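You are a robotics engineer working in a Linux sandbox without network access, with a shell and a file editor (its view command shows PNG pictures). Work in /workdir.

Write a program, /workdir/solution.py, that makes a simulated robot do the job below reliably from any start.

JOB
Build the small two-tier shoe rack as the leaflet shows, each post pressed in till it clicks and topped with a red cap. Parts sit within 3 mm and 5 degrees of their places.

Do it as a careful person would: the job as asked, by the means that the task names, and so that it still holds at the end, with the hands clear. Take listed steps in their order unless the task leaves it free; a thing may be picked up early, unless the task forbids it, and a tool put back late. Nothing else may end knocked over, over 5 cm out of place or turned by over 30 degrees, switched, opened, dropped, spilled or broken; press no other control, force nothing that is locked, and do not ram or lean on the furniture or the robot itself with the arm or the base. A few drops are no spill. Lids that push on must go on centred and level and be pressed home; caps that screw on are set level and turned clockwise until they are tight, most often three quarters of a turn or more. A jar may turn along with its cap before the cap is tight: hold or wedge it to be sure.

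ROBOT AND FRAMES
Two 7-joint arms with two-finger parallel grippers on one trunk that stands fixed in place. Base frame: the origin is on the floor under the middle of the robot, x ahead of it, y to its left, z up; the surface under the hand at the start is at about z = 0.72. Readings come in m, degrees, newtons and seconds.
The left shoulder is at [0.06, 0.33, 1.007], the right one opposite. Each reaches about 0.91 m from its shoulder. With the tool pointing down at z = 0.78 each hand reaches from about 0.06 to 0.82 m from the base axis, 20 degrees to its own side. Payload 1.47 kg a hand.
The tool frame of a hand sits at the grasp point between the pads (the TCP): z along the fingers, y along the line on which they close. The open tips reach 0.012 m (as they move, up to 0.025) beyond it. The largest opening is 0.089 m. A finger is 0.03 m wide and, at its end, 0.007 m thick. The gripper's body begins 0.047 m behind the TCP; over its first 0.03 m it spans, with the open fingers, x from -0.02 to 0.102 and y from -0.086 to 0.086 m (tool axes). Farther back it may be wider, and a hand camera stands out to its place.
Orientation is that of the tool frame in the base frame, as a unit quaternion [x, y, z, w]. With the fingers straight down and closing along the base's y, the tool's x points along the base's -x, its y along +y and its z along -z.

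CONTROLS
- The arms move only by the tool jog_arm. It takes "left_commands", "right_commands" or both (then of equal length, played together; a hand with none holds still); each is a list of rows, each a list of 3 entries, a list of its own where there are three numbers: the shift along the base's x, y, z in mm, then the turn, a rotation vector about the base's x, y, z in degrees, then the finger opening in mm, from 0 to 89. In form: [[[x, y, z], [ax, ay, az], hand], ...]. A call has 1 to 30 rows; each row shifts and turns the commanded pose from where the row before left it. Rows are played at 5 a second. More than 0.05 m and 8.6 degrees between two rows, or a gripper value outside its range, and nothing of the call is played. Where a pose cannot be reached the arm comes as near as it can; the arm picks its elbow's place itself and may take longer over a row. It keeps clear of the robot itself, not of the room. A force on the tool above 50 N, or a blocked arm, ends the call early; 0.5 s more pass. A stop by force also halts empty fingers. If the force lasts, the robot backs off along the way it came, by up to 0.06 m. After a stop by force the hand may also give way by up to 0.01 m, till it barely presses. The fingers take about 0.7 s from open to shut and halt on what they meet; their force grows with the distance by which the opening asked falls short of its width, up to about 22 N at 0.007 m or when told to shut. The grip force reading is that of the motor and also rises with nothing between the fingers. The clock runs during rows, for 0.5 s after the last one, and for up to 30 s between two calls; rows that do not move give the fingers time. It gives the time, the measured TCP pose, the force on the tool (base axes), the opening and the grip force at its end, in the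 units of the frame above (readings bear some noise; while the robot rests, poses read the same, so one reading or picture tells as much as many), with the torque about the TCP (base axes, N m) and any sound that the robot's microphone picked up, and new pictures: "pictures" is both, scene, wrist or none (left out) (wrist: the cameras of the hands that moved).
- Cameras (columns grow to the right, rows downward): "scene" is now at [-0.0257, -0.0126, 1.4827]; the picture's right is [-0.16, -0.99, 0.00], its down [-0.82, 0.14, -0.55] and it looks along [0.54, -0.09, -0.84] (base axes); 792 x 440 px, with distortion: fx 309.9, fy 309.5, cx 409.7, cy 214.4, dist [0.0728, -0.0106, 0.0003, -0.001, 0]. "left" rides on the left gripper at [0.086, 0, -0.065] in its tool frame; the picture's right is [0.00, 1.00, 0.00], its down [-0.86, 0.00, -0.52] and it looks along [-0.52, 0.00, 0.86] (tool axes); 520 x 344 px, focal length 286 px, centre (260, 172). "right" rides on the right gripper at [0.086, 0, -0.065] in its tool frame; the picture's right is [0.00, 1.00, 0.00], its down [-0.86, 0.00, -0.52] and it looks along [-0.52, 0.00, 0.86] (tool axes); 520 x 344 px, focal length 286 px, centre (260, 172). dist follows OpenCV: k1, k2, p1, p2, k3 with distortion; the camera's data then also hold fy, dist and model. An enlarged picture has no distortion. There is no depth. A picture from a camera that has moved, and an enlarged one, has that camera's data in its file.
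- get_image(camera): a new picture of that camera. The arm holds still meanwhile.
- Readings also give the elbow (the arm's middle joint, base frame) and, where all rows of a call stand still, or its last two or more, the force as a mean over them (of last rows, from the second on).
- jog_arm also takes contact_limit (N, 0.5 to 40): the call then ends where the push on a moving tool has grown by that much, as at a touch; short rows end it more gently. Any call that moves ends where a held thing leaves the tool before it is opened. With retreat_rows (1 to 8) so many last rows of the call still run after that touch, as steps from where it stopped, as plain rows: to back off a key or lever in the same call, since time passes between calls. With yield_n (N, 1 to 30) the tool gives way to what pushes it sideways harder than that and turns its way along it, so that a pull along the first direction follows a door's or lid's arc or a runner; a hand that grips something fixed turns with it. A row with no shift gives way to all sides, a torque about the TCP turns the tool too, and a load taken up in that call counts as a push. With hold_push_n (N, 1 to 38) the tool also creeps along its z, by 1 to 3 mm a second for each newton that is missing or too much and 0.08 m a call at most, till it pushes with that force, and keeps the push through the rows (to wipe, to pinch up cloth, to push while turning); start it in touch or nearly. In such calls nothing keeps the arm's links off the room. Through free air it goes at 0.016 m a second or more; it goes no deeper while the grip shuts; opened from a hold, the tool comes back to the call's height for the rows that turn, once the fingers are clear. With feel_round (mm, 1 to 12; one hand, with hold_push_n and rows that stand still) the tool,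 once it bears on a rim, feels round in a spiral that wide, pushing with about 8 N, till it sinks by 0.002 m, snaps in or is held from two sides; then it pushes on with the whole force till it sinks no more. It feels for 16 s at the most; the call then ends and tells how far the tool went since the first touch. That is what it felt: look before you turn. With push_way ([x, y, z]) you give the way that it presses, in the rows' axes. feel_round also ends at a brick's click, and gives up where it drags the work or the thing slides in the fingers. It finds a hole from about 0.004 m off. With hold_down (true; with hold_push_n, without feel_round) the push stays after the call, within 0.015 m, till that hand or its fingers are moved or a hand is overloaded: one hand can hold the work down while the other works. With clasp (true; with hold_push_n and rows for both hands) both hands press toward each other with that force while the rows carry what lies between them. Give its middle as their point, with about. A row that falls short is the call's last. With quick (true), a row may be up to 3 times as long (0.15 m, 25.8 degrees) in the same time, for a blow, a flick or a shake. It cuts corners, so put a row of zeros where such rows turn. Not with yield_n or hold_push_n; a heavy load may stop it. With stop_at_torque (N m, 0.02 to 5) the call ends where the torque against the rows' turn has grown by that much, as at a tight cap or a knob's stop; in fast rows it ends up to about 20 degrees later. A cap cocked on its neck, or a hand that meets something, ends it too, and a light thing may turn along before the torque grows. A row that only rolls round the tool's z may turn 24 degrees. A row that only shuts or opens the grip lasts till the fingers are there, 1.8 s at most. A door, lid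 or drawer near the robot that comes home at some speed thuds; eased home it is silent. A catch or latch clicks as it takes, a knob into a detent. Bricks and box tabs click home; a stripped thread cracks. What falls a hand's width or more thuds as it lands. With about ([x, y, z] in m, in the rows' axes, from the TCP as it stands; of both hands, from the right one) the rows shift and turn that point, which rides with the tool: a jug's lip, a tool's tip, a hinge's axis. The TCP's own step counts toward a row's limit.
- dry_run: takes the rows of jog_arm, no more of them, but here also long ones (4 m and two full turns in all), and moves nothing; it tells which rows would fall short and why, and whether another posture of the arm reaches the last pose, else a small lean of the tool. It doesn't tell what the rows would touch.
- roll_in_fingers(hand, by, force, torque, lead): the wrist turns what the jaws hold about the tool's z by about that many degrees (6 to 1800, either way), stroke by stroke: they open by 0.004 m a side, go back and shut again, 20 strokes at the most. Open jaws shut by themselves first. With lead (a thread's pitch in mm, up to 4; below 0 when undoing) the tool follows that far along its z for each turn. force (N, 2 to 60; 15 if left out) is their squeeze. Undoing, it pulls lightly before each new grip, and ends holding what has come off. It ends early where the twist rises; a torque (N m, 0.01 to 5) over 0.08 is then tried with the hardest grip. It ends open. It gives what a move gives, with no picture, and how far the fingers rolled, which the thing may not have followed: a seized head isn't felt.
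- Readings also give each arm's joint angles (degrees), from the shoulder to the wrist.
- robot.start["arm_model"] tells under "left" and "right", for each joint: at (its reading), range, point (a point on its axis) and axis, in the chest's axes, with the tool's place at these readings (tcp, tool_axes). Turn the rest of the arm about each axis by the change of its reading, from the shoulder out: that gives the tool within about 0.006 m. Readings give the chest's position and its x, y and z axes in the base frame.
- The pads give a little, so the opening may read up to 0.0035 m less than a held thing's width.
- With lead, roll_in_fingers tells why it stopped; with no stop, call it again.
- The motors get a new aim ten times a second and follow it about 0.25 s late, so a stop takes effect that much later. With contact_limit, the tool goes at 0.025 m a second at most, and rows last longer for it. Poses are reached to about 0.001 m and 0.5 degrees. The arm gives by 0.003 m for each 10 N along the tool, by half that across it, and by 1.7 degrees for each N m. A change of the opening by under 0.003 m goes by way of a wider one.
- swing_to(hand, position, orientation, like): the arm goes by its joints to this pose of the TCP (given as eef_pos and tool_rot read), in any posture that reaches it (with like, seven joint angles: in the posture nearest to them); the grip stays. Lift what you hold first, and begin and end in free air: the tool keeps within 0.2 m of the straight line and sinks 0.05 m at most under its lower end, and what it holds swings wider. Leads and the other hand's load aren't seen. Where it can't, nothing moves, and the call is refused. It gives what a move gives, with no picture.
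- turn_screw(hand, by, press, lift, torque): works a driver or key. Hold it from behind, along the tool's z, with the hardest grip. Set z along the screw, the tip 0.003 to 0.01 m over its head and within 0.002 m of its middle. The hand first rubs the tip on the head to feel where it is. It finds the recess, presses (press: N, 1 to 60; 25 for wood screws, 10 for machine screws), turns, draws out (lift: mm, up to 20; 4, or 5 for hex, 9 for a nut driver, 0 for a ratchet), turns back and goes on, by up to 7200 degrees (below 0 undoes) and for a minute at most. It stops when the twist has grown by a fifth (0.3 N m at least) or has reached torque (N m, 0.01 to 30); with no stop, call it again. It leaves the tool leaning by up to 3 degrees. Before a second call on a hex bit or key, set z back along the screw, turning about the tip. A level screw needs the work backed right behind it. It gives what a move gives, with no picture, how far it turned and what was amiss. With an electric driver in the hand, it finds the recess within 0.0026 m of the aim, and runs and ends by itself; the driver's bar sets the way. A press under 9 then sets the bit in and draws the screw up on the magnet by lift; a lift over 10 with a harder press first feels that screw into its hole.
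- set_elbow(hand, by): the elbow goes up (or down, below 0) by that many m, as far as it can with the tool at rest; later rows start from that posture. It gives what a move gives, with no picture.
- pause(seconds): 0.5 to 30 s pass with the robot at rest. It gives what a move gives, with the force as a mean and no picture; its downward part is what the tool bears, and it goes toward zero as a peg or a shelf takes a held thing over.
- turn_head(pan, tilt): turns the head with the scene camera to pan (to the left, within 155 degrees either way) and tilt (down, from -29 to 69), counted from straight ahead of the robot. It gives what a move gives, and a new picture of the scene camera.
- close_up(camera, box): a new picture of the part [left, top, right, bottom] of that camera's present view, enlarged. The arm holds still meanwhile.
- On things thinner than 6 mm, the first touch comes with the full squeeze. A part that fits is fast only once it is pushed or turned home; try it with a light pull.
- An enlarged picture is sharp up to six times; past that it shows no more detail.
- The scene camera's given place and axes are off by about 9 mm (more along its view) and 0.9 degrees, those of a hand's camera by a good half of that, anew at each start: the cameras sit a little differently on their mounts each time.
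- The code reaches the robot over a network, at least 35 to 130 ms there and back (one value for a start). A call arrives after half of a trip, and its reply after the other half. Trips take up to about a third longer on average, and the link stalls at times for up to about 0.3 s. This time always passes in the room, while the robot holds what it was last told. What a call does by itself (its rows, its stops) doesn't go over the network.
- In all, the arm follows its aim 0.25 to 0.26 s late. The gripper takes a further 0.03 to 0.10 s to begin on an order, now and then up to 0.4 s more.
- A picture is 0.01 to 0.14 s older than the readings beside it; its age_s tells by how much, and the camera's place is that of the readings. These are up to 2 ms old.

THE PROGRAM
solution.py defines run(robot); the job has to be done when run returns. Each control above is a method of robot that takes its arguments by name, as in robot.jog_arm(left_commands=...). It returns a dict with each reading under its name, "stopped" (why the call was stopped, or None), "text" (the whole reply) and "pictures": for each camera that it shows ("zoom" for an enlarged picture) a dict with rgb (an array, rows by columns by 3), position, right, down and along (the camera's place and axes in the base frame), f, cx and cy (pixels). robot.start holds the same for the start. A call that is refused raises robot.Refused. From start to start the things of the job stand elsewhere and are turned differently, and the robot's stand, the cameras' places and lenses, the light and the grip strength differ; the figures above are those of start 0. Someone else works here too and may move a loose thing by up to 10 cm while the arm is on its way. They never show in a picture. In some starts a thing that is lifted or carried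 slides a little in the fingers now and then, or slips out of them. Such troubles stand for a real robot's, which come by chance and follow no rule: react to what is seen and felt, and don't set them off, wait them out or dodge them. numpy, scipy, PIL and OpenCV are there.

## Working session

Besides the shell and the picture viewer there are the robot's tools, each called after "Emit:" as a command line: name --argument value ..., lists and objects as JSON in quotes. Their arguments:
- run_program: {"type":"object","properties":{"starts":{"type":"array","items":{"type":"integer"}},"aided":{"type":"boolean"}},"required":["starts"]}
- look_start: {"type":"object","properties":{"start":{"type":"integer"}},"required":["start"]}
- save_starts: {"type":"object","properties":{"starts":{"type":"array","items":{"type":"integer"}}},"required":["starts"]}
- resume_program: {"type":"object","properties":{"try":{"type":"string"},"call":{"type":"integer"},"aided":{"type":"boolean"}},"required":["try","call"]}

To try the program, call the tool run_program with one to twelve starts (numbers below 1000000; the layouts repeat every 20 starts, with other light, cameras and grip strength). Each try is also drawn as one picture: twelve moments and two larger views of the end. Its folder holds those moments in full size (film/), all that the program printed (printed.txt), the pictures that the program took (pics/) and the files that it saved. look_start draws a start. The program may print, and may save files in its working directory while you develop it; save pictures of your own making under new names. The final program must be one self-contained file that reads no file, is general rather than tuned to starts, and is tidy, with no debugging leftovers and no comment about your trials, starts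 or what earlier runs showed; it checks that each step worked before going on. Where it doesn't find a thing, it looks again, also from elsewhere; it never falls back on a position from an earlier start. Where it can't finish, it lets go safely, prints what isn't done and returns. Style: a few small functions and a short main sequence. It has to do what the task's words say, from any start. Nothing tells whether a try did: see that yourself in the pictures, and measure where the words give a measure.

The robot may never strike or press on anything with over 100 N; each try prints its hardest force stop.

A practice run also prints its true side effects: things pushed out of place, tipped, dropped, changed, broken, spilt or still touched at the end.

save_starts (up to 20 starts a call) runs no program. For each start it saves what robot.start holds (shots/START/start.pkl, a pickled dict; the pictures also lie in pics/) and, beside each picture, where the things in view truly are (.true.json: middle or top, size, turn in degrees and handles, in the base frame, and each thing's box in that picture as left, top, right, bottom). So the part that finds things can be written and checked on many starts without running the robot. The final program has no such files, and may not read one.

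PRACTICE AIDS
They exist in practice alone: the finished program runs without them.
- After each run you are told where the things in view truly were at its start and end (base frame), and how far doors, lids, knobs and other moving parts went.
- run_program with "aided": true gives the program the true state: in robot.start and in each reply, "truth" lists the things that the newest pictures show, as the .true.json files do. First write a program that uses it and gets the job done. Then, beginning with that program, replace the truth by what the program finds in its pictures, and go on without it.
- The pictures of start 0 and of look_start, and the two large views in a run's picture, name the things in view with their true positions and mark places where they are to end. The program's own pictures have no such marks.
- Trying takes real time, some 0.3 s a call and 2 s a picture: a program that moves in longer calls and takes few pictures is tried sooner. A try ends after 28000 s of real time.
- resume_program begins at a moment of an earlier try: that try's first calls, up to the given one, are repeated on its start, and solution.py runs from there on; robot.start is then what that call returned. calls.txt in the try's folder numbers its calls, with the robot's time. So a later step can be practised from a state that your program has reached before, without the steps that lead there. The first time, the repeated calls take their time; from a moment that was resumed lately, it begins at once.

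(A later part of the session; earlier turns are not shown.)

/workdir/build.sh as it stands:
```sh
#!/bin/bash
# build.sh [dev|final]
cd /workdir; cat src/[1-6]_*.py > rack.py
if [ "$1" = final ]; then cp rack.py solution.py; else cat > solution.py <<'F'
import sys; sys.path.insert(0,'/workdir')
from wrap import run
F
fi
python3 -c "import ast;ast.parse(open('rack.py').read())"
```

Emit:
run_program --starts '[20,21,22,25,28,29,30,32,33,38]'

```text
start 20: the program ran to its end; ended at 900 s after 596 calls; force stops 0; side effects: none; picture: runs/017_start20/film.png
truly, at the start (base frame, m): notched rail middle [0.382, -0.469, 0.742], turned 85.0 degrees; notched rail middle [0.514, -0.332, 0.742], turned 92.0 degrees; steel rod middle [0.44, 0.186, 0.747], turned 0.0 degrees; steel rod middle [0.44, 0.236, 0.747], turned 0.0 degrees; steel rod middle [0.44, 0.286, 0.747], turned 0.0 degrees; steel rod middle [0.44, 0.336, 0.747], turned 0.0 degrees; red end cap middle [0.275, -0.033, 0.742], turned -86.0 degrees; red end cap middle [0.304, 0.107, 0.742], turned -153.0 degrees; red end cap middle [0.314, -0.11, 0.742], turned -21.0 degrees; red end cap middle [0.298, -0.249, 0.742], turned -161.0 degrees; round post middle [0.34, -0.375, 0.813], turned -90.0 degrees; round post middle [0.41, -0.375, 0.813], turned -90.0 degrees; round post middle [0.48, -0.375, 0.813], turned -90.0 degrees; round post middle [0.55, -0.375, 0.813], turned -90.0 degrees; lower tier middle [0.47, -0.03, 0.752], turned -90.0 degrees; shoe rack work board middle [0.44, -0.03, 0.734], turned -90.0 degrees
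truly, at the end (base frame, m): notched rail middle [0.468, -0.171, 0.894], turned 90.0 degrees; notched rail middle [0.469, 0.108, 0.894], turned -90.0 degrees; steel rod middle [0.403, -0.032, 0.898], turned -90.0 degrees; steel rod middle [0.535, -0.032, 0.897], turned -90.0 degrees; steel rod middle [0.49, -0.032, 0.897], turned -90.0 degrees; steel rod middle [0.446, -0.032, 0.897], turned -90.0 degrees; red end cap middle [0.574, 0.108, 0.917], turned -29.0 degrees; red end cap middle [0.573, -0.172, 0.917], turned 73.0 degrees; red end cap middle [0.364, 0.109, 0.917], turned -171.0 degrees; red end cap middle [0.363, -0.171, 0.917], turned 15.0 degrees; round post middle [0.365, 0.109, 0.838], turned -60.0 degrees; round post middle [0.363, -0.171, 0.838], turned -30.0 degrees; round post middle [0.575, 0.108, 0.838], turned -135.0 degrees; round post middle [0.573, -0.172, 0.838], turned -30.0 degrees
Trying again: a cap is not in the fingers.
Trying again: the arm was stopped on its way.
Trying again: the arm was stopped on its way.
Trying again: the arm was stopped on its way.
Trying again: the hand did not get where it should.
The shoe rack is built.

start 21: the program ran to its end; ended at 834 s after 568 calls; force stops 0; side effects: none; picture: runs/017_start21/film.png
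truly, at the start (base frame, m): notched rail middle [0.396, -0.093, 0.742], turned 81.0 degrees; notched rail middle [0.46, -0.155, 0.742], turned 90.0 degrees; steel rod middle [0.44, 0.336, 0.747], turned 0.0 degrees; steel rod middle [0.44, 0.386, 0.747], turned 0.0 degrees; steel rod middle [0.44, 0.436, 0.747], turned 0.0 degrees; steel rod middle [0.44, 0.486, 0.747], turned 0.0 degrees; red end cap middle [0.292, 0.244, 0.742], turned 38.0 degrees; red end cap middle [0.29, 0.303, 0.742], turned -3.0 degrees; red end cap middle [0.291, 0.101, 0.742], turned 103.0 degrees; red end cap middle [0.387, -0.278, 0.742], turned 56.0 degrees; round post middle [0.34, -0.225, 0.813], turned -90.0 degrees; round post middle [0.41, -0.225, 0.813], turned -90.0 degrees; round post middle [0.48, -0.225, 0.813], turned -90.0 degrees; round post middle [0.55, -0.225, 0.813], turned -90.0 degrees; lower tier middle [0.47, 0.12, 0.752], turned -90.0 degrees; shoe rack work board middle [0.44, 0.12, 0.734], turned -90.0 degrees
truly, at the end (base frame, m): notched rail middle [0.471, -0.021, 0.894], turned 90.0 degrees; notched rail middle [0.471, 0.26, 0.894], turned -90.0 degrees; steel rod middle [0.406, 0.12, 0.898], turned -90.0 degrees; steel rod middle [0.537, 0.118, 0.898], turned -90.0 degrees; steel rod middle [0.494, 0.118, 0.897], turned -90.0 degrees; steel rod middle [0.449, 0.119, 0.897], turned -90.0 degrees; red end cap middle [0.367, 0.259, 0.917], turned -21.0 degrees; red end cap middle [0.366, -0.02, 0.917], turned -122.0 degrees; red end cap middle [0.576, 0.259, 0.917], turned 148.0 degrees; red end cap middle [0.576, -0.021, 0.917], turned 43.0 degrees; round post middle [0.366, 0.259, 0.838], turned -15.0 degrees; round post middle [0.576, 0.259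, 0.838], turned -90.0 degrees; round post middle [0.366, -0.021, 0.838], turned -105.0 degrees; round post middle [0.576, -0.02, 0.838], turned -105.0 degrees
Trying again: the arm was stopped on its way.
Trying again: the arm was stopped on its way.
Trying again: the arm was stopped on its way.
The shoe rack is built.

start 22: the program ran to its end; ended at 758 s after 517 calls; force stops 0; side effects: none; picture: runs/017_start22/film.png
truly, at the start (base frame, m): notched rail middle [0.478, -0.297, 0.742], turned 90.0 degrees; notched rail middle [0.51, -0.427, 0.742], turned -85.0 degrees; steel rod middle [0.44, 0.186, 0.747], turned 0.0 degrees; steel rod middle [0.44, 0.236, 0.747], turned 0.0 degrees; steel rod middle [0.44, 0.286, 0.747], turned 0.0 degrees; steel rod middle [0.44, 0.336, 0.747], turned 0.0 degrees; red end cap middle [0.305, -0.07, 0.742], turned -116.0 degrees; red end cap middle [0.314, 0.142, 0.742], turned 52.0 degrees; red end cap middle [0.287, -0.301, 0.742], turned 133.0 degrees; red end cap middle [0.498, -0.229, 0.742], turned -156.0 degrees; round post middle [0.34, -0.375, 0.813], turned -90.0 degrees; round post middle [0.41, -0.375, 0.813], turned -90.0 degrees; round post middle [0.48, -0.375, 0.813], turned -90.0 degrees; round post middle [0.55, -0.375, 0.813], turned -90.0 degrees; lower tier middle [0.47, -0.03, 0.752], turned -90.0 degrees; shoe rack work board middle [0.44, -0.03, 0.734], turned -90.0 degrees
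truly, at the end (base frame, m): notched rail middle [0.469, 0.11, 0.894], turned -90.0 degrees; notched rail middle [0.471, -0.17, 0.894], turned 90.0 degrees; steel rod middle [0.405, -0.031, 0.898], turned -90.0 degrees; steel rod middle [0.536, -0.03, 0.898], turned -90.0 degrees; steel rod middle [0.492, -0.031, 0.898], turned -90.0 degrees; steel rod middle [0.448, -0.031, 0.897], turned -90.0 degrees; red end cap middle [0.575, 0.11, 0.917], turned -25.0 degrees; red end cap middle [0.366, -0.171, 0.917], turned -109.0 degrees; red end cap middle [0.365, 0.109, 0.917], turned -137.0 degrees; red end cap middle [0.575, -0.17, 0.917], turned -65.0 degrees; round post middle [0.365, 0.109, 0.838], turned 16.0 degrees; round post middle [0.366, -0.171, 0.838], turned -105.0 degrees; round post middle [0.575, 0.11, 0.838], turned -150.0 degrees; round post middle [0.576, -0.17, 0.838], turned -104.0 degrees
Trying again: a rail has moved.
Trying again: the arm was stopped on its way.
The shoe rack is built.

start 25: the program ran to its end; ended at 358 s after 245 calls; force stops 0; side effects: none; picture: runs/017_start25/film.png
truly, at the start (base frame, m): notched rail middle [0.51, -0.19, 0.742], turned -90.0 degrees; notched rail middle [0.675, -0.255, 0.741], turned 79.0 degrees; steel rod middle [0.49, 0.236, 0.747], turned 0.0 degrees; steel rod middle [0.49, 0.286, 0.747], turned 0.0 degrees; steel rod middle [0.49, 0.336, 0.747], turned 0.0 degrees; steel rod middle [0.49, 0.386, 0.747], turned 0.0 degrees; red end cap middle [0.331, 0.118, 0.742], turned -175.0 degrees; red end cap middle [0.336, 0.194, 0.742], turned -105.0 degrees; red end cap middle [0.369, 0.02, 0.742], turned 73.0 degrees; red end cap middle [0.347, -0.112, 0.742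], turned -38.0 degrees; round post middle [0.39, -0.325, 0.813], turned -90.0 degrees; round post middle [0.46, -0.325, 0.813], turned -90.0 degrees; round post middle [0.53, -0.325, 0.813], turned -90.0 degrees; round post middle [0.6, -0.325, 0.813], turned -90.0 degrees; yellow duster middle [0.635, -0.548, 0.74], its own corners [[0.68, -0.452, 0.73], [0.65, -0.538, 0.72], [0.607, -0.639, 0.729], [0.626, -0.658, 0.747]], 19% lying open; lower tier middle [0.52, 0.02, 0.752], turned -90.0 degrees
truly, at the end (base frame, m): notched rail middle [0.52, 0.16, 0.894], turned -90.0 degrees; notched rail middle [0.767, -0.236, 0.737], turned 77.0 degrees; steel rod middle [0.49, 0.236, 0.747], turned 0.0 degrees; steel rod middle [0.49, 0.286, 0.747], turned 0.0 degrees; steel rod middle [0.49, 0.336, 0.747], turned 0.0 degrees; steel rod middle [0.49, 0.386, 0.747], turned 0.0 degrees; red end cap middle [0.331, 0.118, 0.742], turned -175.0 degrees; red end cap middle [0.336, 0.194, 0.742], turned -105.0 degrees; red end cap middle [0.369, 0.02, 0.742], turned 73.0 degrees; red end cap middle [0.347, -0.112, 0.742], turned -38.0 degrees; round post middle [0.625, 0.16, 0.838], turned -45.0 degrees; round post middle [0.415, 0.16, 0.838], turned -75.0 degrees; round post middle [0.415, -0.12, 0.838], turned -15.0 degrees; round post middle [0.625, -0.12, 0.838], turned -29.0 degrees
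Trying again: a rail has moved.
Trying again: no rail was found that can be taken.
Trying again: no rail was found that can be taken.
Trying again: no rail was found that can be taken.
Trying again: no rail was found that can be taken.
Trying again: no rail was found that can be taken.
Trying again: no rail was found that can be taken.
Trying again: no rail was found that can be taken.
Stopped: no rail was found that can be taken.
Not fitted: 1 rail(s), 4 rod(s), 4 cap(s)

start 28: the program ran to its end; ended at 1026 s after 708 calls; force stops 1, the hardest at 50 N; side effects: none; picture: runs/017_start28/film.png
truly, at the start (base frame, m): notched rail middle [0.41, -0.14, 0.742], turned -90.0 degrees; notched rail middle [0.41, -0.205, 0.742], turned 90.0 degrees; steel rod middle [0.39, 0.286, 0.747], turned 0.0 degrees; steel rod middle [0.39, 0.336, 0.747], turned 0.0 degrees; steel rod middle [0.39, 0.386, 0.747], turned 0.0 degrees; steel rod middle [0.39, 0.436, 0.747], turned 0.0 degrees; red end cap middle [0.227, 0.155, 0.742], turned -1.0 degrees; red end cap middle [0.252, 0.061, 0.742], turned 152.0 degrees; red end cap middle [0.251, 0.006, 0.742], turned -5.0 degrees; red end cap middle [0.298, -0.319, 0.742], turned 162.0 degrees; round post middle [0.29, -0.275, 0.813], turned -90.0 degrees; round post middle [0.36, -0.275, 0.813], turned -90.0 degrees; round post middle [0.43, -0.275, 0.813], turned -90.0 degrees; round post middle [0.5, -0.275, 0.813], turned -90.0 degrees; lower tier middle [0.42, 0.07, 0.752], turned -90.0 degrees; leaflet middle [0.683, 0.02, 0.853], turned -86.0 degrees
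truly, at the end (base frame, m): notched rail middle [0.42, 0.211, 0.894], turned -90.0 degrees; notched rail middle [0.421, -0.069, 0.894], turned 90.0 degrees; steel rod middle [0.355, 0.07, 0.897], turned -90.0 degrees; steel rod middle [0.486, 0.071, 0.897], turned -90.0 degrees; steel rod middle [0.442, 0.07, 0.898], turned -90.0 degrees; steel rod middle [0.398, 0.071, 0.898], turned -90.0 degrees; red end cap middle [0.526, -0.069, 0.917], turned 14.0 degrees; red end cap middle [0.525, 0.211, 0.917], turned -148.0 degrees; red end cap middle [0.315, 0.21, 0.917], turned 85.0 degrees; red end cap middle [0.298, -0.319, 0.742], turned 162.0 degrees; round post middle [0.525, 0.211, 0.838], turned 75.0 degrees; round post middle [0.315, 0.21, 0.838], turned -15.0 degrees; round post middle [0.316, -0.07, 0.838], turned -15.0 degrees; round post middle [0.526, -0.069, 0.838], turned -105.0 degrees; yellow duster middle [0.535, -0.498, 0.74], its own corners [[0.58, -0.402, 0.73], [0.55, -0.488, 0.72], [0.507, -0.59, 0.729], [0.526, -0.608, 0.747]], 19% lying open
Trying again: a post is not where it was.
Trying again: the arm was stopped on its way.
Trying again: the arm was stopped on its way.
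Trying again: the arm was stopped on its way.
Trying again: the arm was stopped on its way.
Trying again: the fingers did not get down beside a cap.
Trying again: the arm was stopped on its way.
Trying again: the arm was stopped on its way.
Trying again: the fingers did not get down beside a cap.
Trying again: the fingers did not get down beside a cap.
Trying again: the fingers did not get down beside a cap.
Trying again: the fingers did not get down beside a cap.
Trying again: the fingers did not get down beside a cap.
Trying again: the fingers did not get down beside a cap.
Trying again: the fingers did not get down beside a cap.
Trying again: the fingers did not get down beside a cap.
Stopped: the fingers did not get down beside a cap.
Not fitted: 1 cap(s)

start 29: the program ran to its end; ended at 818 s after 551 calls; force stops 0; side effects: none; picture: runs/017_start29/film.png
truly, at the start (base frame, m): notched rail middle [0.736, -0.228, 0.742], turned 92.0 degrees; notched rail middle [0.733, -0.28, 0.742], turned 87.0 degrees; steel rod middle [0.59, 0.236, 0.747], turned 0.0 degrees; steel rod middle [0.59, 0.286, 0.747], turned 0.0 degrees; steel rod middle [0.59, 0.336, 0.747], turned 0.0 degrees; steel rod middle [0.59, 0.386, 0.747], turned 0.0 degrees; red end cap middle [0.445, -0.153, 0.742], turned -52.0 degrees; red end cap middle [0.459, -0.066, 0.742], turned 162.0 degrees; red end cap middle [0.453, 0.099, 0.742], turned 89.0 degrees; red end cap middle [0.436, 0.197, 0.742], turned 155.0 degrees; round post middle [0.49, -0.325, 0.813], turned -90.0 degrees; round post middle [0.56, -0.325, 0.813], turned -90.0 degrees; round post middle [0.63, -0.325, 0.813], turned -90.0 degrees; round post middle [0.7, -0.325, 0.813], turned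 -90.0 degrees; lower tier middle [0.62, 0.02, 0.752], turned -90.0 degrees; shoe rack work board middle [0.59, 0.02, 0.734], turned -90.0 degrees
truly, at the end (base frame, m): notched rail middle [0.62, 0.16, 0.894], turned -90.0 degrees; notched rail middle [0.621, -0.12, 0.894], turned 90.0 degrees; steel rod middle [0.554, 0.019, 0.897], turned -90.0 degrees; steel rod middle [0.686, 0.019, 0.897], turned -90.0 degrees; steel rod middle [0.642, 0.021, 0.898], turned -90.0 degrees; steel rod middle [0.599, 0.021, 0.897], turned -90.0 degrees; red end cap middle [0.725, -0.12, 0.917], turned -128.0 degrees; red end cap middle [0.515, -0.12, 0.917], turned -3.0 degrees; red end cap middle [0.515, 0.16, 0.917], turned -166.0 degrees; red end cap middle [0.725, 0.16, 0.917], turned 140.0 degrees; round post middle [0.725, 0.16, 0.838], turned -45.0 degrees; round post middle [0.515, 0.16, 0.838], turned -45.0 degrees; round post middle [0.515, -0.12, 0.838], turned -120.0 degrees; round post middle [0.725, -0.12, 0.838], turned -75.0 degrees
The shoe rack is built.

start 30: the program ran to its end; ended at 695 s after 512 calls; force stops 0; side effects: none; picture: runs/017_start30/film.png
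truly, at the start (base frame, m): notched rail middle [0.41, -0.19, 0.742], turned -90.0 degrees; notched rail middle [0.353, -0.254, 0.742], turned -100.0 degrees; steel rod middle [0.39, 0.236, 0.747], turned 0.0 degrees; steel rod middle [0.39, 0.286, 0.747], turned 0.0 degrees; steel rod middle [0.39, 0.336, 0.747], turned 0.0 degrees; steel rod middle [0.39, 0.386, 0.747], turned 0.0 degrees; red end cap middle [0.391, 0.452, 0.742], turned -49.0 degrees; red end cap middle [0.245, -0.066, 0.742], turned -109.0 degrees; red end cap middle [0.308, 0.2, 0.742], turned 80.0 degrees; red end cap middle [0.229, 0.132, 0.742], turned -49.0 degrees; round post middle [0.29, -0.325, 0.813], turned -90.0 degrees; round post middle [0.36, -0.325, 0.813], turned -90.0 degrees; round post middle [0.43, -0.325, 0.813], turned -90.0 degrees; round post middle [0.5, -0.325, 0.813], turned -90.0 degrees; lower tier middle [0.42, 0.02, 0.752], turned -90.0 degrees; shoe rack work board middle [0.39, 0.02, 0.734], turned -90.0 degrees
truly, at the end (base frame, m): notched rail middle [0.419, 0.161, 0.894], turned -90.0 degrees; notched rail middle [0.419, -0.119, 0.894], turned 90.0 degrees; steel rod middle [0.353, 0.02, 0.898], turned -90.0 degrees; steel rod middle [0.485, 0.021, 0.898], turned -90.0 degrees; steel rod middle [0.441, 0.02, 0.898], turned -90.0 degrees; steel rod middle [0.397, 0.02, 0.898], turned -90.0 degrees; red end cap middle [0.524, 0.161, 0.917], turned -64.0 degrees; red end cap middle [0.524, -0.119, 0.917], turned 146.0 degrees; red end cap middle [0.314, -0.12, 0.917], turned -12.0 degrees; red end cap middle [0.313, 0.16, 0.917], turned -35.0 degrees; round post middle [0.314, 0.161, 0.838], turned 16.0 degrees; round post middle [0.314, -0.119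, 0.838], turned -105.0 degrees; round post middle [0.524, 0.161, 0.838], turned -45.0 degrees; round post middle [0.524, -0.119, 0.838], turned -59.0 degrees; yellow duster middle [0.535, -0.548, 0.74], its own corners [[0.58, -0.452, 0.73], [0.55, -0.538, 0.72], [0.507, -0.64, 0.729], [0.526, -0.658, 0.747]], 19% lying open
The shoe rack is built.

start 32: the program ran to its end; ended at 747 s after 526 calls; force stops 0; side effects: none; picture: runs/017_start32/film.png
truly, at the start (base frame, m): notched rail middle [0.41, -0.19, 0.742], turned -90.0 degrees; notched rail middle [0.41, -0.255, 0.742], turned 90.0 degrees; steel rod middle [0.39, 0.236, 0.747], turned 0.0 degrees; steel rod middle [0.39, 0.286, 0.747], turned 0.0 degrees; steel rod middle [0.39, 0.336, 0.747], turned 0.0 degrees; steel rod middle [0.39, 0.386, 0.747], turned 0.0 degrees; red end cap middle [0.242, -0.125, 0.742], turned 27.0 degrees; red end cap middle [0.237, 0.025, 0.742], turned -14.0 degrees; red end cap middle [0.227, -0.209, 0.742], turned 111.0 degrees; red end cap middle [0.224, -0.022, 0.742], turned -10.0 degrees; round post middle [0.29, -0.325, 0.813], turned -90.0 degrees; round post middle [0.36, -0.325, 0.813], turned -90.0 degrees; round post middle [0.43, -0.325, 0.813], turned -90.0 degrees; round post middle [0.5, -0.325, 0.813], turned -90.0 degrees; lower tier middle [0.42, 0.02, 0.752], turned -90.0 degrees; leaflet middle [0.697, -0.031, 0.853], turned -97.0 degrees
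truly, at the end (base frame, m): notched rail middle [0.421, 0.16, 0.894], turned -90.0 degrees; notched rail middle [0.421, -0.12, 0.894], turned 90.0 degrees; steel rod middle [0.354, 0.021, 0.897], turned -90.0 degrees; steel rod middle [0.487, 0.021, 0.898], turned -90.0 degrees; steel rod middle [0.443, 0.02, 0.898], turned -90.0 degrees; steel rod middle [0.399, 0.021, 0.898], turned -90.0 degrees; red end cap middle [0.316, -0.119, 0.917], turned 74.0 degrees; red end cap middle [0.526, 0.16, 0.917], turned 61.0 degrees; red end cap middle [0.525, -0.12, 0.917], turned 141.0 degrees; red end cap middle [0.315, 0.16, 0.917], turned 66.0 degrees; round post middle [0.316, 0.161, 0.838], turned -60.0 degrees; round post middle [0.315, -0.119, 0.838], turned 0.0 degrees; round post middle [0.526, 0.16, 0.838], turned -45.0 degrees; round post middle [0.525, -0.12, 0.838], turned -15.0 degrees; yellow duster middle [0.535, -0.548, 0.74], its own corners [[0.58, -0.452, 0.73], [0.55, -0.538, 0.72], [0.507, -0.64, 0.729], [0.526, -0.658, 0.747]], 19% lying open
Trying again: a post is not where it was.
Trying again: the arm was stopped on its way.
Trying again: the arm was stopped on its way.
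The shoe rack is built.

start 33: the program ran to its end; ended at 765 s after 534 calls; force stops 0; side effects: none; picture: runs/017_start33/film.png
truly, at the start (base frame, m): notched rail middle [0.61, -0.19, 0.742], turned -90.0 degrees; notched rail middle [0.543, -0.395, 0.742], turned -76.0 degrees; steel rod middle [0.59, 0.236, 0.747], turned 0.0 degrees; steel rod middle [0.59, 0.286, 0.747], turned 0.0 degrees; steel rod middle [0.59, 0.336, 0.747], turned 0.0 degrees; steel rod middle [0.59, 0.386, 0.747], turned 0.0 degrees; red end cap middle [0.473, 0.062, 0.742], turned -132.0 degrees; red end cap middle [0.429, -0.179, 0.742], turned -115.0 degrees; red end cap middle [0.436, 0.015, 0.742], turned -27.0 degrees; red end cap middle [0.445, -0.086, 0.742], turned 46.0 degrees; round post middle [0.49, -0.325, 0.813], turned -90.0 degrees; round post middle [0.56, -0.325, 0.813], turned -90.0 degrees; round post middle [0.63, -0.325, 0.813], turned -90.0 degrees; round post middle [0.7, -0.325, 0.813], turned -90.0 degrees; lower tier middle [0.62, 0.02, 0.752], turned -90.0 degrees; shoe rack work board middle [0.59, 0.02, 0.734], turned -90.0 degrees
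truly, at the end (base frame, m): notched rail middle [0.62, -0.12, 0.894], turned 90.0 degrees; notched rail middle [0.62, 0.159, 0.894], turned -90.0 degrees; steel rod middle [0.554, 0.019, 0.898], turned -90.0 degrees; steel rod middle [0.686, 0.019, 0.898], turned -90.0 degrees; steel rod middle [0.642, 0.02, 0.898], turned -90.0 degrees; steel rod middle [0.598, 0.02, 0.897], turned -90.0 degrees; red end cap middle [0.515, 0.159, 0.917], turned 48.0 degrees; red end cap middle [0.725, -0.12, 0.917], turned -113.0 degrees; red end cap middle [0.724, 0.16, 0.917], turned 15.0 degrees; red end cap middle [0.515, -0.121, 0.917], turned 30.0 degrees; round post middle [0.724, 0.16, 0.838], turned -47.0 degrees; round post middle [0.514, 0.159, 0.838], turned -75.0 degrees; round post middle [0.515, -0.121, 0.838], turned -15.0 degrees; round post middle [0.725, -0.12, 0.838], turned -75.0 degrees
The shoe rack is built.

start 38: the program ran to its end; ended at 729 s after 518 calls; force stops 0; side effects: none; picture: runs/017_start38/film.png
truly, at the start (base frame, m): notched rail middle [0.51, -0.19, 0.742], turned -90.0 degrees; notched rail middle [0.667, -0.278, 0.741], turned -85.0 degrees; steel rod middle [0.49, 0.236, 0.747], turned 0.0 degrees; steel rod middle [0.49, 0.286, 0.747], turned 0.0 degrees; steel rod middle [0.49, 0.336, 0.747], turned 0.0 degrees; steel rod middle [0.49, 0.386, 0.747], turned 0.0 degrees; red end cap middle [0.519, 0.201, 0.742], turned 99.0 degrees; red end cap middle [0.338, 0.203, 0.742], turned -83.0 degrees; red end cap middle [0.342, -0.327, 0.742], turned 62.0 degrees; red end cap middle [0.351, -0.038, 0.742], turned -77.0 degrees; round post middle [0.39, -0.325, 0.813], turned -90.0 degrees; round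 post middle [0.46, -0.325, 0.813], turned -90.0 degrees; round post middle [0.53, -0.325, 0.813], turned -90.0 degrees; round post middle [0.6, -0.325, 0.813], turned -90.0 degrees; lower tier middle [0.52, 0.02, 0.752], turned -90.0 degrees; shoe rack work board middle [0.49, 0.02, 0.734], turned -90.0 degrees
truly, at the end (base frame, m): notched rail middle [0.52, 0.161, 0.894], turned -90.0 degrees; notched rail middle [0.521, -0.119, 0.894], turned 90.0 degrees; steel rod middle [0.455, 0.019, 0.898], turned -90.0 degrees; steel rod middle [0.587, 0.022, 0.898], turned -90.0 degrees; steel rod middle [0.543, 0.02, 0.898], turned -90.0 degrees; steel rod middle [0.499, 0.02, 0.898], turned -90.0 degrees; red end cap middle [0.417, -0.12, 0.917], turned 14.0 degrees; red end cap middle [0.415, 0.16, 0.917], turned 102.0 degrees; red end cap middle [0.626, -0.118, 0.917], turned 62.0 degrees; red end cap middle [0.624, 0.162, 0.917], turned 14.0 degrees; round post middle [0.624, 0.161, 0.838], turned -47.0 degrees; round post middle [0.414, 0.16, 0.838], turned -1.0 degrees; round post middle [0.416, -0.12, 0.838], turned -104.0 degrees; round post middle [0.626, -0.119, 0.838], turned -44.0 degrees
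The shoe rack is built.
```

```bash
cd /workdir && cp solution.py final_017.py && ./build.sh dev && ls runs/017_start28 && grep -n -i "force\|stop" runs/017_start28/calls.txt | head
```

```text
calls.txt
film
film.png
pics
printed.txt
solution.py
```

Emit:
run_program --starts '[20,25,28]' --aided true

```text
start 20: the program ran to its end; ended at 732 s after 519 calls; force stops 0; side effects: none; picture: runs/018_start20/film.png
truly, at the start (base frame, m): notched rail middle [0.382, -0.469, 0.742], turned 85.0 degrees; notched rail middle [0.514, -0.332, 0.742], turned 92.0 degrees; steel rod middle [0.44, 0.186, 0.747], turned 0.0 degrees; steel rod middle [0.44, 0.236, 0.747], turned 0.0 degrees; steel rod middle [0.44, 0.286, 0.747], turned 0.0 degrees; steel rod middle [0.44, 0.336, 0.747], turned 0.0 degrees; red end cap middle [0.275, -0.033, 0.742], turned -86.0 degrees; red end cap middle [0.304, 0.107, 0.742], turned -153.0 degrees; red end cap middle [0.314, -0.11, 0.742], turned -21.0 degrees; red end cap middle [0.298, -0.249, 0.742], turned -161.0 degrees; round post middle [0.34, -0.375, 0.813], turned -90.0 degrees; round post middle [0.41, -0.375, 0.813], turned -90.0 degrees; round post middle [0.48, -0.375, 0.813], turned -90.0 degrees; round post middle [0.55, -0.375, 0.813], turned -90.0 degrees; lower tier middle [0.47, -0.03, 0.752], turned -90.0 degrees; shoe rack work board middle [0.44, -0.03, 0.734], turned -90.0 degrees
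truly, at the end (base frame, m): notched rail middle [0.47, -0.171, 0.894], turned 90.0 degrees; notched rail middle [0.47, 0.109, 0.894], turned -90.0 degrees; steel rod middle [0.404, -0.031, 0.897], turned -90.0 degrees; steel rod middle [0.536, -0.031, 0.897], turned -90.0 degrees; steel rod middle [0.492, -0.032, 0.898], turned -90.0 degrees; steel rod middle [0.448, -0.031, 0.897], turned -90.0 degrees; red end cap middle [0.575, 0.11, 0.917], turned -26.0 degrees; red end cap middle [0.365, -0.171, 0.917], turned 73.0 degrees; red end cap middle [0.575, -0.171, 0.917], turned -156.0 degrees; red end cap middle [0.365, 0.109, 0.917], turned -154.0 degrees; round post middle [0.365, 0.109, 0.838], turned -60.0 degrees; round post middle [0.365, -0.171, 0.838], turned -104.0 degrees; round post middle [0.575, 0.11, 0.838], turned -135.0 degrees; round post middle [0.575, -0.17, 0.838], turned -120.0 degrees
Trying again: a cap has moved.
The shoe rack is built.

start 25: the program ran to its end; ended at 737 s after 509 calls; force stops 0; side effects: none; picture: runs/018_start25/film.png
truly, at the start (base frame, m): notched rail middle [0.51, -0.19, 0.742], turned -90.0 degrees; notched rail middle [0.675, -0.255, 0.741], turned 79.0 degrees; steel rod middle [0.49, 0.236, 0.747], turned 0.0 degrees; steel rod middle [0.49, 0.286, 0.747], turned 0.0 degrees; steel rod middle [0.49, 0.336, 0.747], turned 0.0 degrees; steel rod middle [0.49, 0.386, 0.747], turned 0.0 degrees; red end cap middle [0.331, 0.118, 0.742], turned -175.0 degrees; red end cap middle [0.336, 0.194, 0.742], turned -105.0 degrees; red end cap middle [0.369, 0.02, 0.742], turned 73.0 degrees; red end cap middle [0.347, -0.112, 0.742], turned -38.0 degrees; round post middle [0.39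, -0.325, 0.813], turned -90.0 degrees; round post middle [0.46, -0.325, 0.813], turned -90.0 degrees; round post middle [0.53, -0.325, 0.813], turned -90.0 degrees; round post middle [0.6, -0.325, 0.813], turned -90.0 degrees; yellow duster middle [0.635, -0.548, 0.74], its own corners [[0.68, -0.452, 0.73], [0.65, -0.538, 0.72], [0.607, -0.639, 0.729], [0.626, -0.658, 0.747]], 19% lying open; lower tier middle [0.52, 0.02, 0.752], turned -90.0 degrees
truly, at the end (base frame, m): notched rail middle [0.521, 0.161, 0.894], turned -90.0 degrees; notched rail middle [0.52, -0.119, 0.894], turned 90.0 degrees; steel rod middle [0.455, 0.022, 0.898], turned -90.0 degrees; steel rod middle [0.587, 0.021, 0.898], turned -90.0 degrees; steel rod middle [0.543, 0.02, 0.898], turned -90.0 degrees; steel rod middle [0.499, 0.021, 0.897], turned -90.0 degrees; red end cap middle [0.626, 0.161, 0.917], turned -55.0 degrees; red end cap middle [0.625, -0.119, 0.917], turned 135.0 degrees; red end cap middle [0.416, 0.161, 0.917], turned 165.0 degrees; red end cap middle [0.415, -0.118, 0.917], turned 159.0 degrees; round post middle [0.626, 0.161, 0.838], turned -45.0 degrees; round post middle [0.416, 0.161, 0.838], turned -15.0 degrees; round post middle [0.415, -0.119, 0.838], turned -90.0 degrees; round post middle [0.625, -0.119, 0.838], turned -105.0 degrees
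The shoe rack is built.

start 28: the program ran to its end; ended at 845 s after 582 calls; force stops 0; side effects: none; picture: runs/018_start28/film.png
truly, at the start (base frame, m): notched rail middle [0.41, -0.14, 0.742], turned -90.0 degrees; notched rail middle [0.41, -0.205, 0.742], turned 90.0 degrees; steel rod middle [0.39, 0.286, 0.747], turned 0.0 degrees; steel rod middle [0.39, 0.336, 0.747], turned 0.0 degrees; steel rod middle [0.39, 0.386, 0.747], turned 0.0 degrees; steel rod middle [0.39, 0.436, 0.747], turned 0.0 degrees; red end cap middle [0.227, 0.155, 0.742], turned -1.0 degrees; red end cap middle [0.252, 0.061, 0.742], turned 152.0 degrees; red end cap middle [0.251, 0.006, 0.742], turned -5.0 degrees; red end cap middle [0.298, -0.319, 0.742], turned 162.0 degrees; round post middle [0.29, -0.275, 0.813], turned -90.0 degrees; round post middle [0.36, -0.275, 0.813], turned -90.0 degrees; round post middle [0.43, -0.275, 0.813], turned -90.0 degrees; round post middle [0.5, -0.275, 0.813], turned -90.0 degrees; lower tier middle [0.42, 0.07, 0.752], turned -90.0 degrees; leaflet middle [0.683, 0.02, 0.853], turned -86.0 degrees
truly, at the end (base frame, m): notched rail middle [0.42, 0.21, 0.894], turned -90.0 degrees; notched rail middle [0.422, -0.07, 0.894], turned 90.0 degrees; steel rod middle [0.355, 0.07, 0.897], turned -90.0 degrees; steel rod middle [0.487, 0.071, 0.898], turned -90.0 degrees; steel rod middle [0.443, 0.07, 0.898], turned -90.0 degrees; steel rod middle [0.399, 0.07, 0.898], turned -90.0 degrees; red end cap middle [0.527, -0.069, 0.917], turned 180.0 degrees; red end cap middle [0.526, 0.211, 0.917], turned -147.0 degrees; red end cap middle [0.315, 0.21, 0.917], turned 85.0 degrees; red end cap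 middle [0.317, -0.07, 0.917], turned 103.0 degrees; round post middle [0.526, 0.21, 0.838], turned 14.0 degrees; round post middle [0.316, 0.21, 0.838], turned -90.0 degrees; round post middle [0.317, -0.07, 0.838], turned -14.0 degrees; round post middle [0.527, -0.07, 0.838], turned -117.0 degrees; yellow duster middle [0.535, -0.498, 0.74], its own corners [[0.58, -0.402, 0.73], [0.55, -0.488, 0.72], [0.507, -0.59, 0.729], [0.526, -0.608, 0.747]], 19% lying open
Trying again: a post is not where it was.
Trying again: the arm was stopped on its way.
Trying again: the arm was stopped on its way.
Trying again: the arm was stopped on its way.
Trying again: the arm was stopped on its way.
Trying again: the arm was stopped on its way.
Trying again: the fingers did not get down beside a cap.
The shoe rack is built.
```

```bash
cd /workdir; ls; wc -l src/*.py; cat build.sh; cat lg.sh
```

```text
__pycache__
build.sh
cal0.pkl
cl.py
dev.py
e1.py
ed.py
final_017.py
geo.py
geo2.py
geo3.py
lay.py
lg.sh
m.jpg
m.png
mont.py
off.py
pics
pr.sh
rack.py
res.py
runs
shots
show.py
solution.py
src
start0
t1.py
t2.py
t3.py
t4.py
t5.py
t6.py
t7.py
vis0.py
wrap.py
  212 src/1_parts.py
  358 src/2_vision.py
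  200 src/3_arms.py
  199 src/4_bench.py
  185 src/5_plan.py
  437 src/6_job.py
 1591 total
#!/bin/bash
# build.sh [dev|final]
cd /workdir; cat src/[1-6]_*.py > rack.py
if [ "$1" = final ]; then cp rack.py solution.py; else cat > solution.py <<'F'
import sys; sys.path.insert(0,'/workdir')
from wrap import run
F
fi
python3 -c "import ast;ast.parse(open('rack.py').read())"
#!/bin/bash
# lg.sh run [all]: the log without the routine lines
cd /workdir; python3 - "$@" <<'F'
import sys,re,glob
for d in sorted(glob.glob('runs/'+sys.argv[1]+'*' if '_' not in sys.argv[1] else 'runs/'+sys.argv[1])):
    print('==',d); L=open(d+'/log.txt').read().split('\n'); out=[]
    lo,hi=(int(sys.argv[2]),int(sys.argv[3])) if len(sys.argv)>3 else (0,-1)
    for l in L:
        if not l.strip(): continue
        try: n=int(l.split()[0])
        except ValueError: out.append(l); continue
        full=lo<=n<=hi
        if hi>0 and not full: continue
        if re.search(r'survey \w+ missing',l) or re.search(r'review$',l): continue
        if not full:
            e=re.search(r'err\[([^]]*)\]',l); e=max(abs(float(x)) for x in e.group(1).split(',')) if e else 0
            f=lambda k:float(re.search(k+r' ([0-9.]+)',l).group(1)) if re.search(k+r' ([0-9.]+)',l) else 1
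            if 'PICK' in l and e<1.5 and f('look')>.7 and 'via' not in l: last=l; continue
            if 'picked' in l and f('last')>.6: continue
            if ' held ' in l and 'slid [' in l and e<1.7 and max(float(x) for x in l.split('held')[1].split('slid')[0].split())>.7 and max(abs(float(x)) for x in re.search(r'slid \[([^]]*)\]',l).group(1).split(','))<2.5: continue
            if ' set ' in l and e<2 and f('conf')>.65 and max(abs(float(x)) for x in re.search(r'rack \[([^]]*)\]',l).group(1).split(','))<3: continue
            if 'short' in l and max(abs(float(x)) for x in re.search(r'\[([^]]*)\]',l).group(1).split(','))<8: continue
            if 'survey' in l and n<42 or ' cal ' in l and e<1 and f('cal')>.8: continue
        out.append(re.sub(r' J\[.*','',l) if 'short' not in l else l)
    print('\n'.join(re.sub(r'\s+',' ',x.replace(', ',','))[:150] for x in out[:int(sys.argv[4]) if len(sys.argv)>4 else 45]))
F
```

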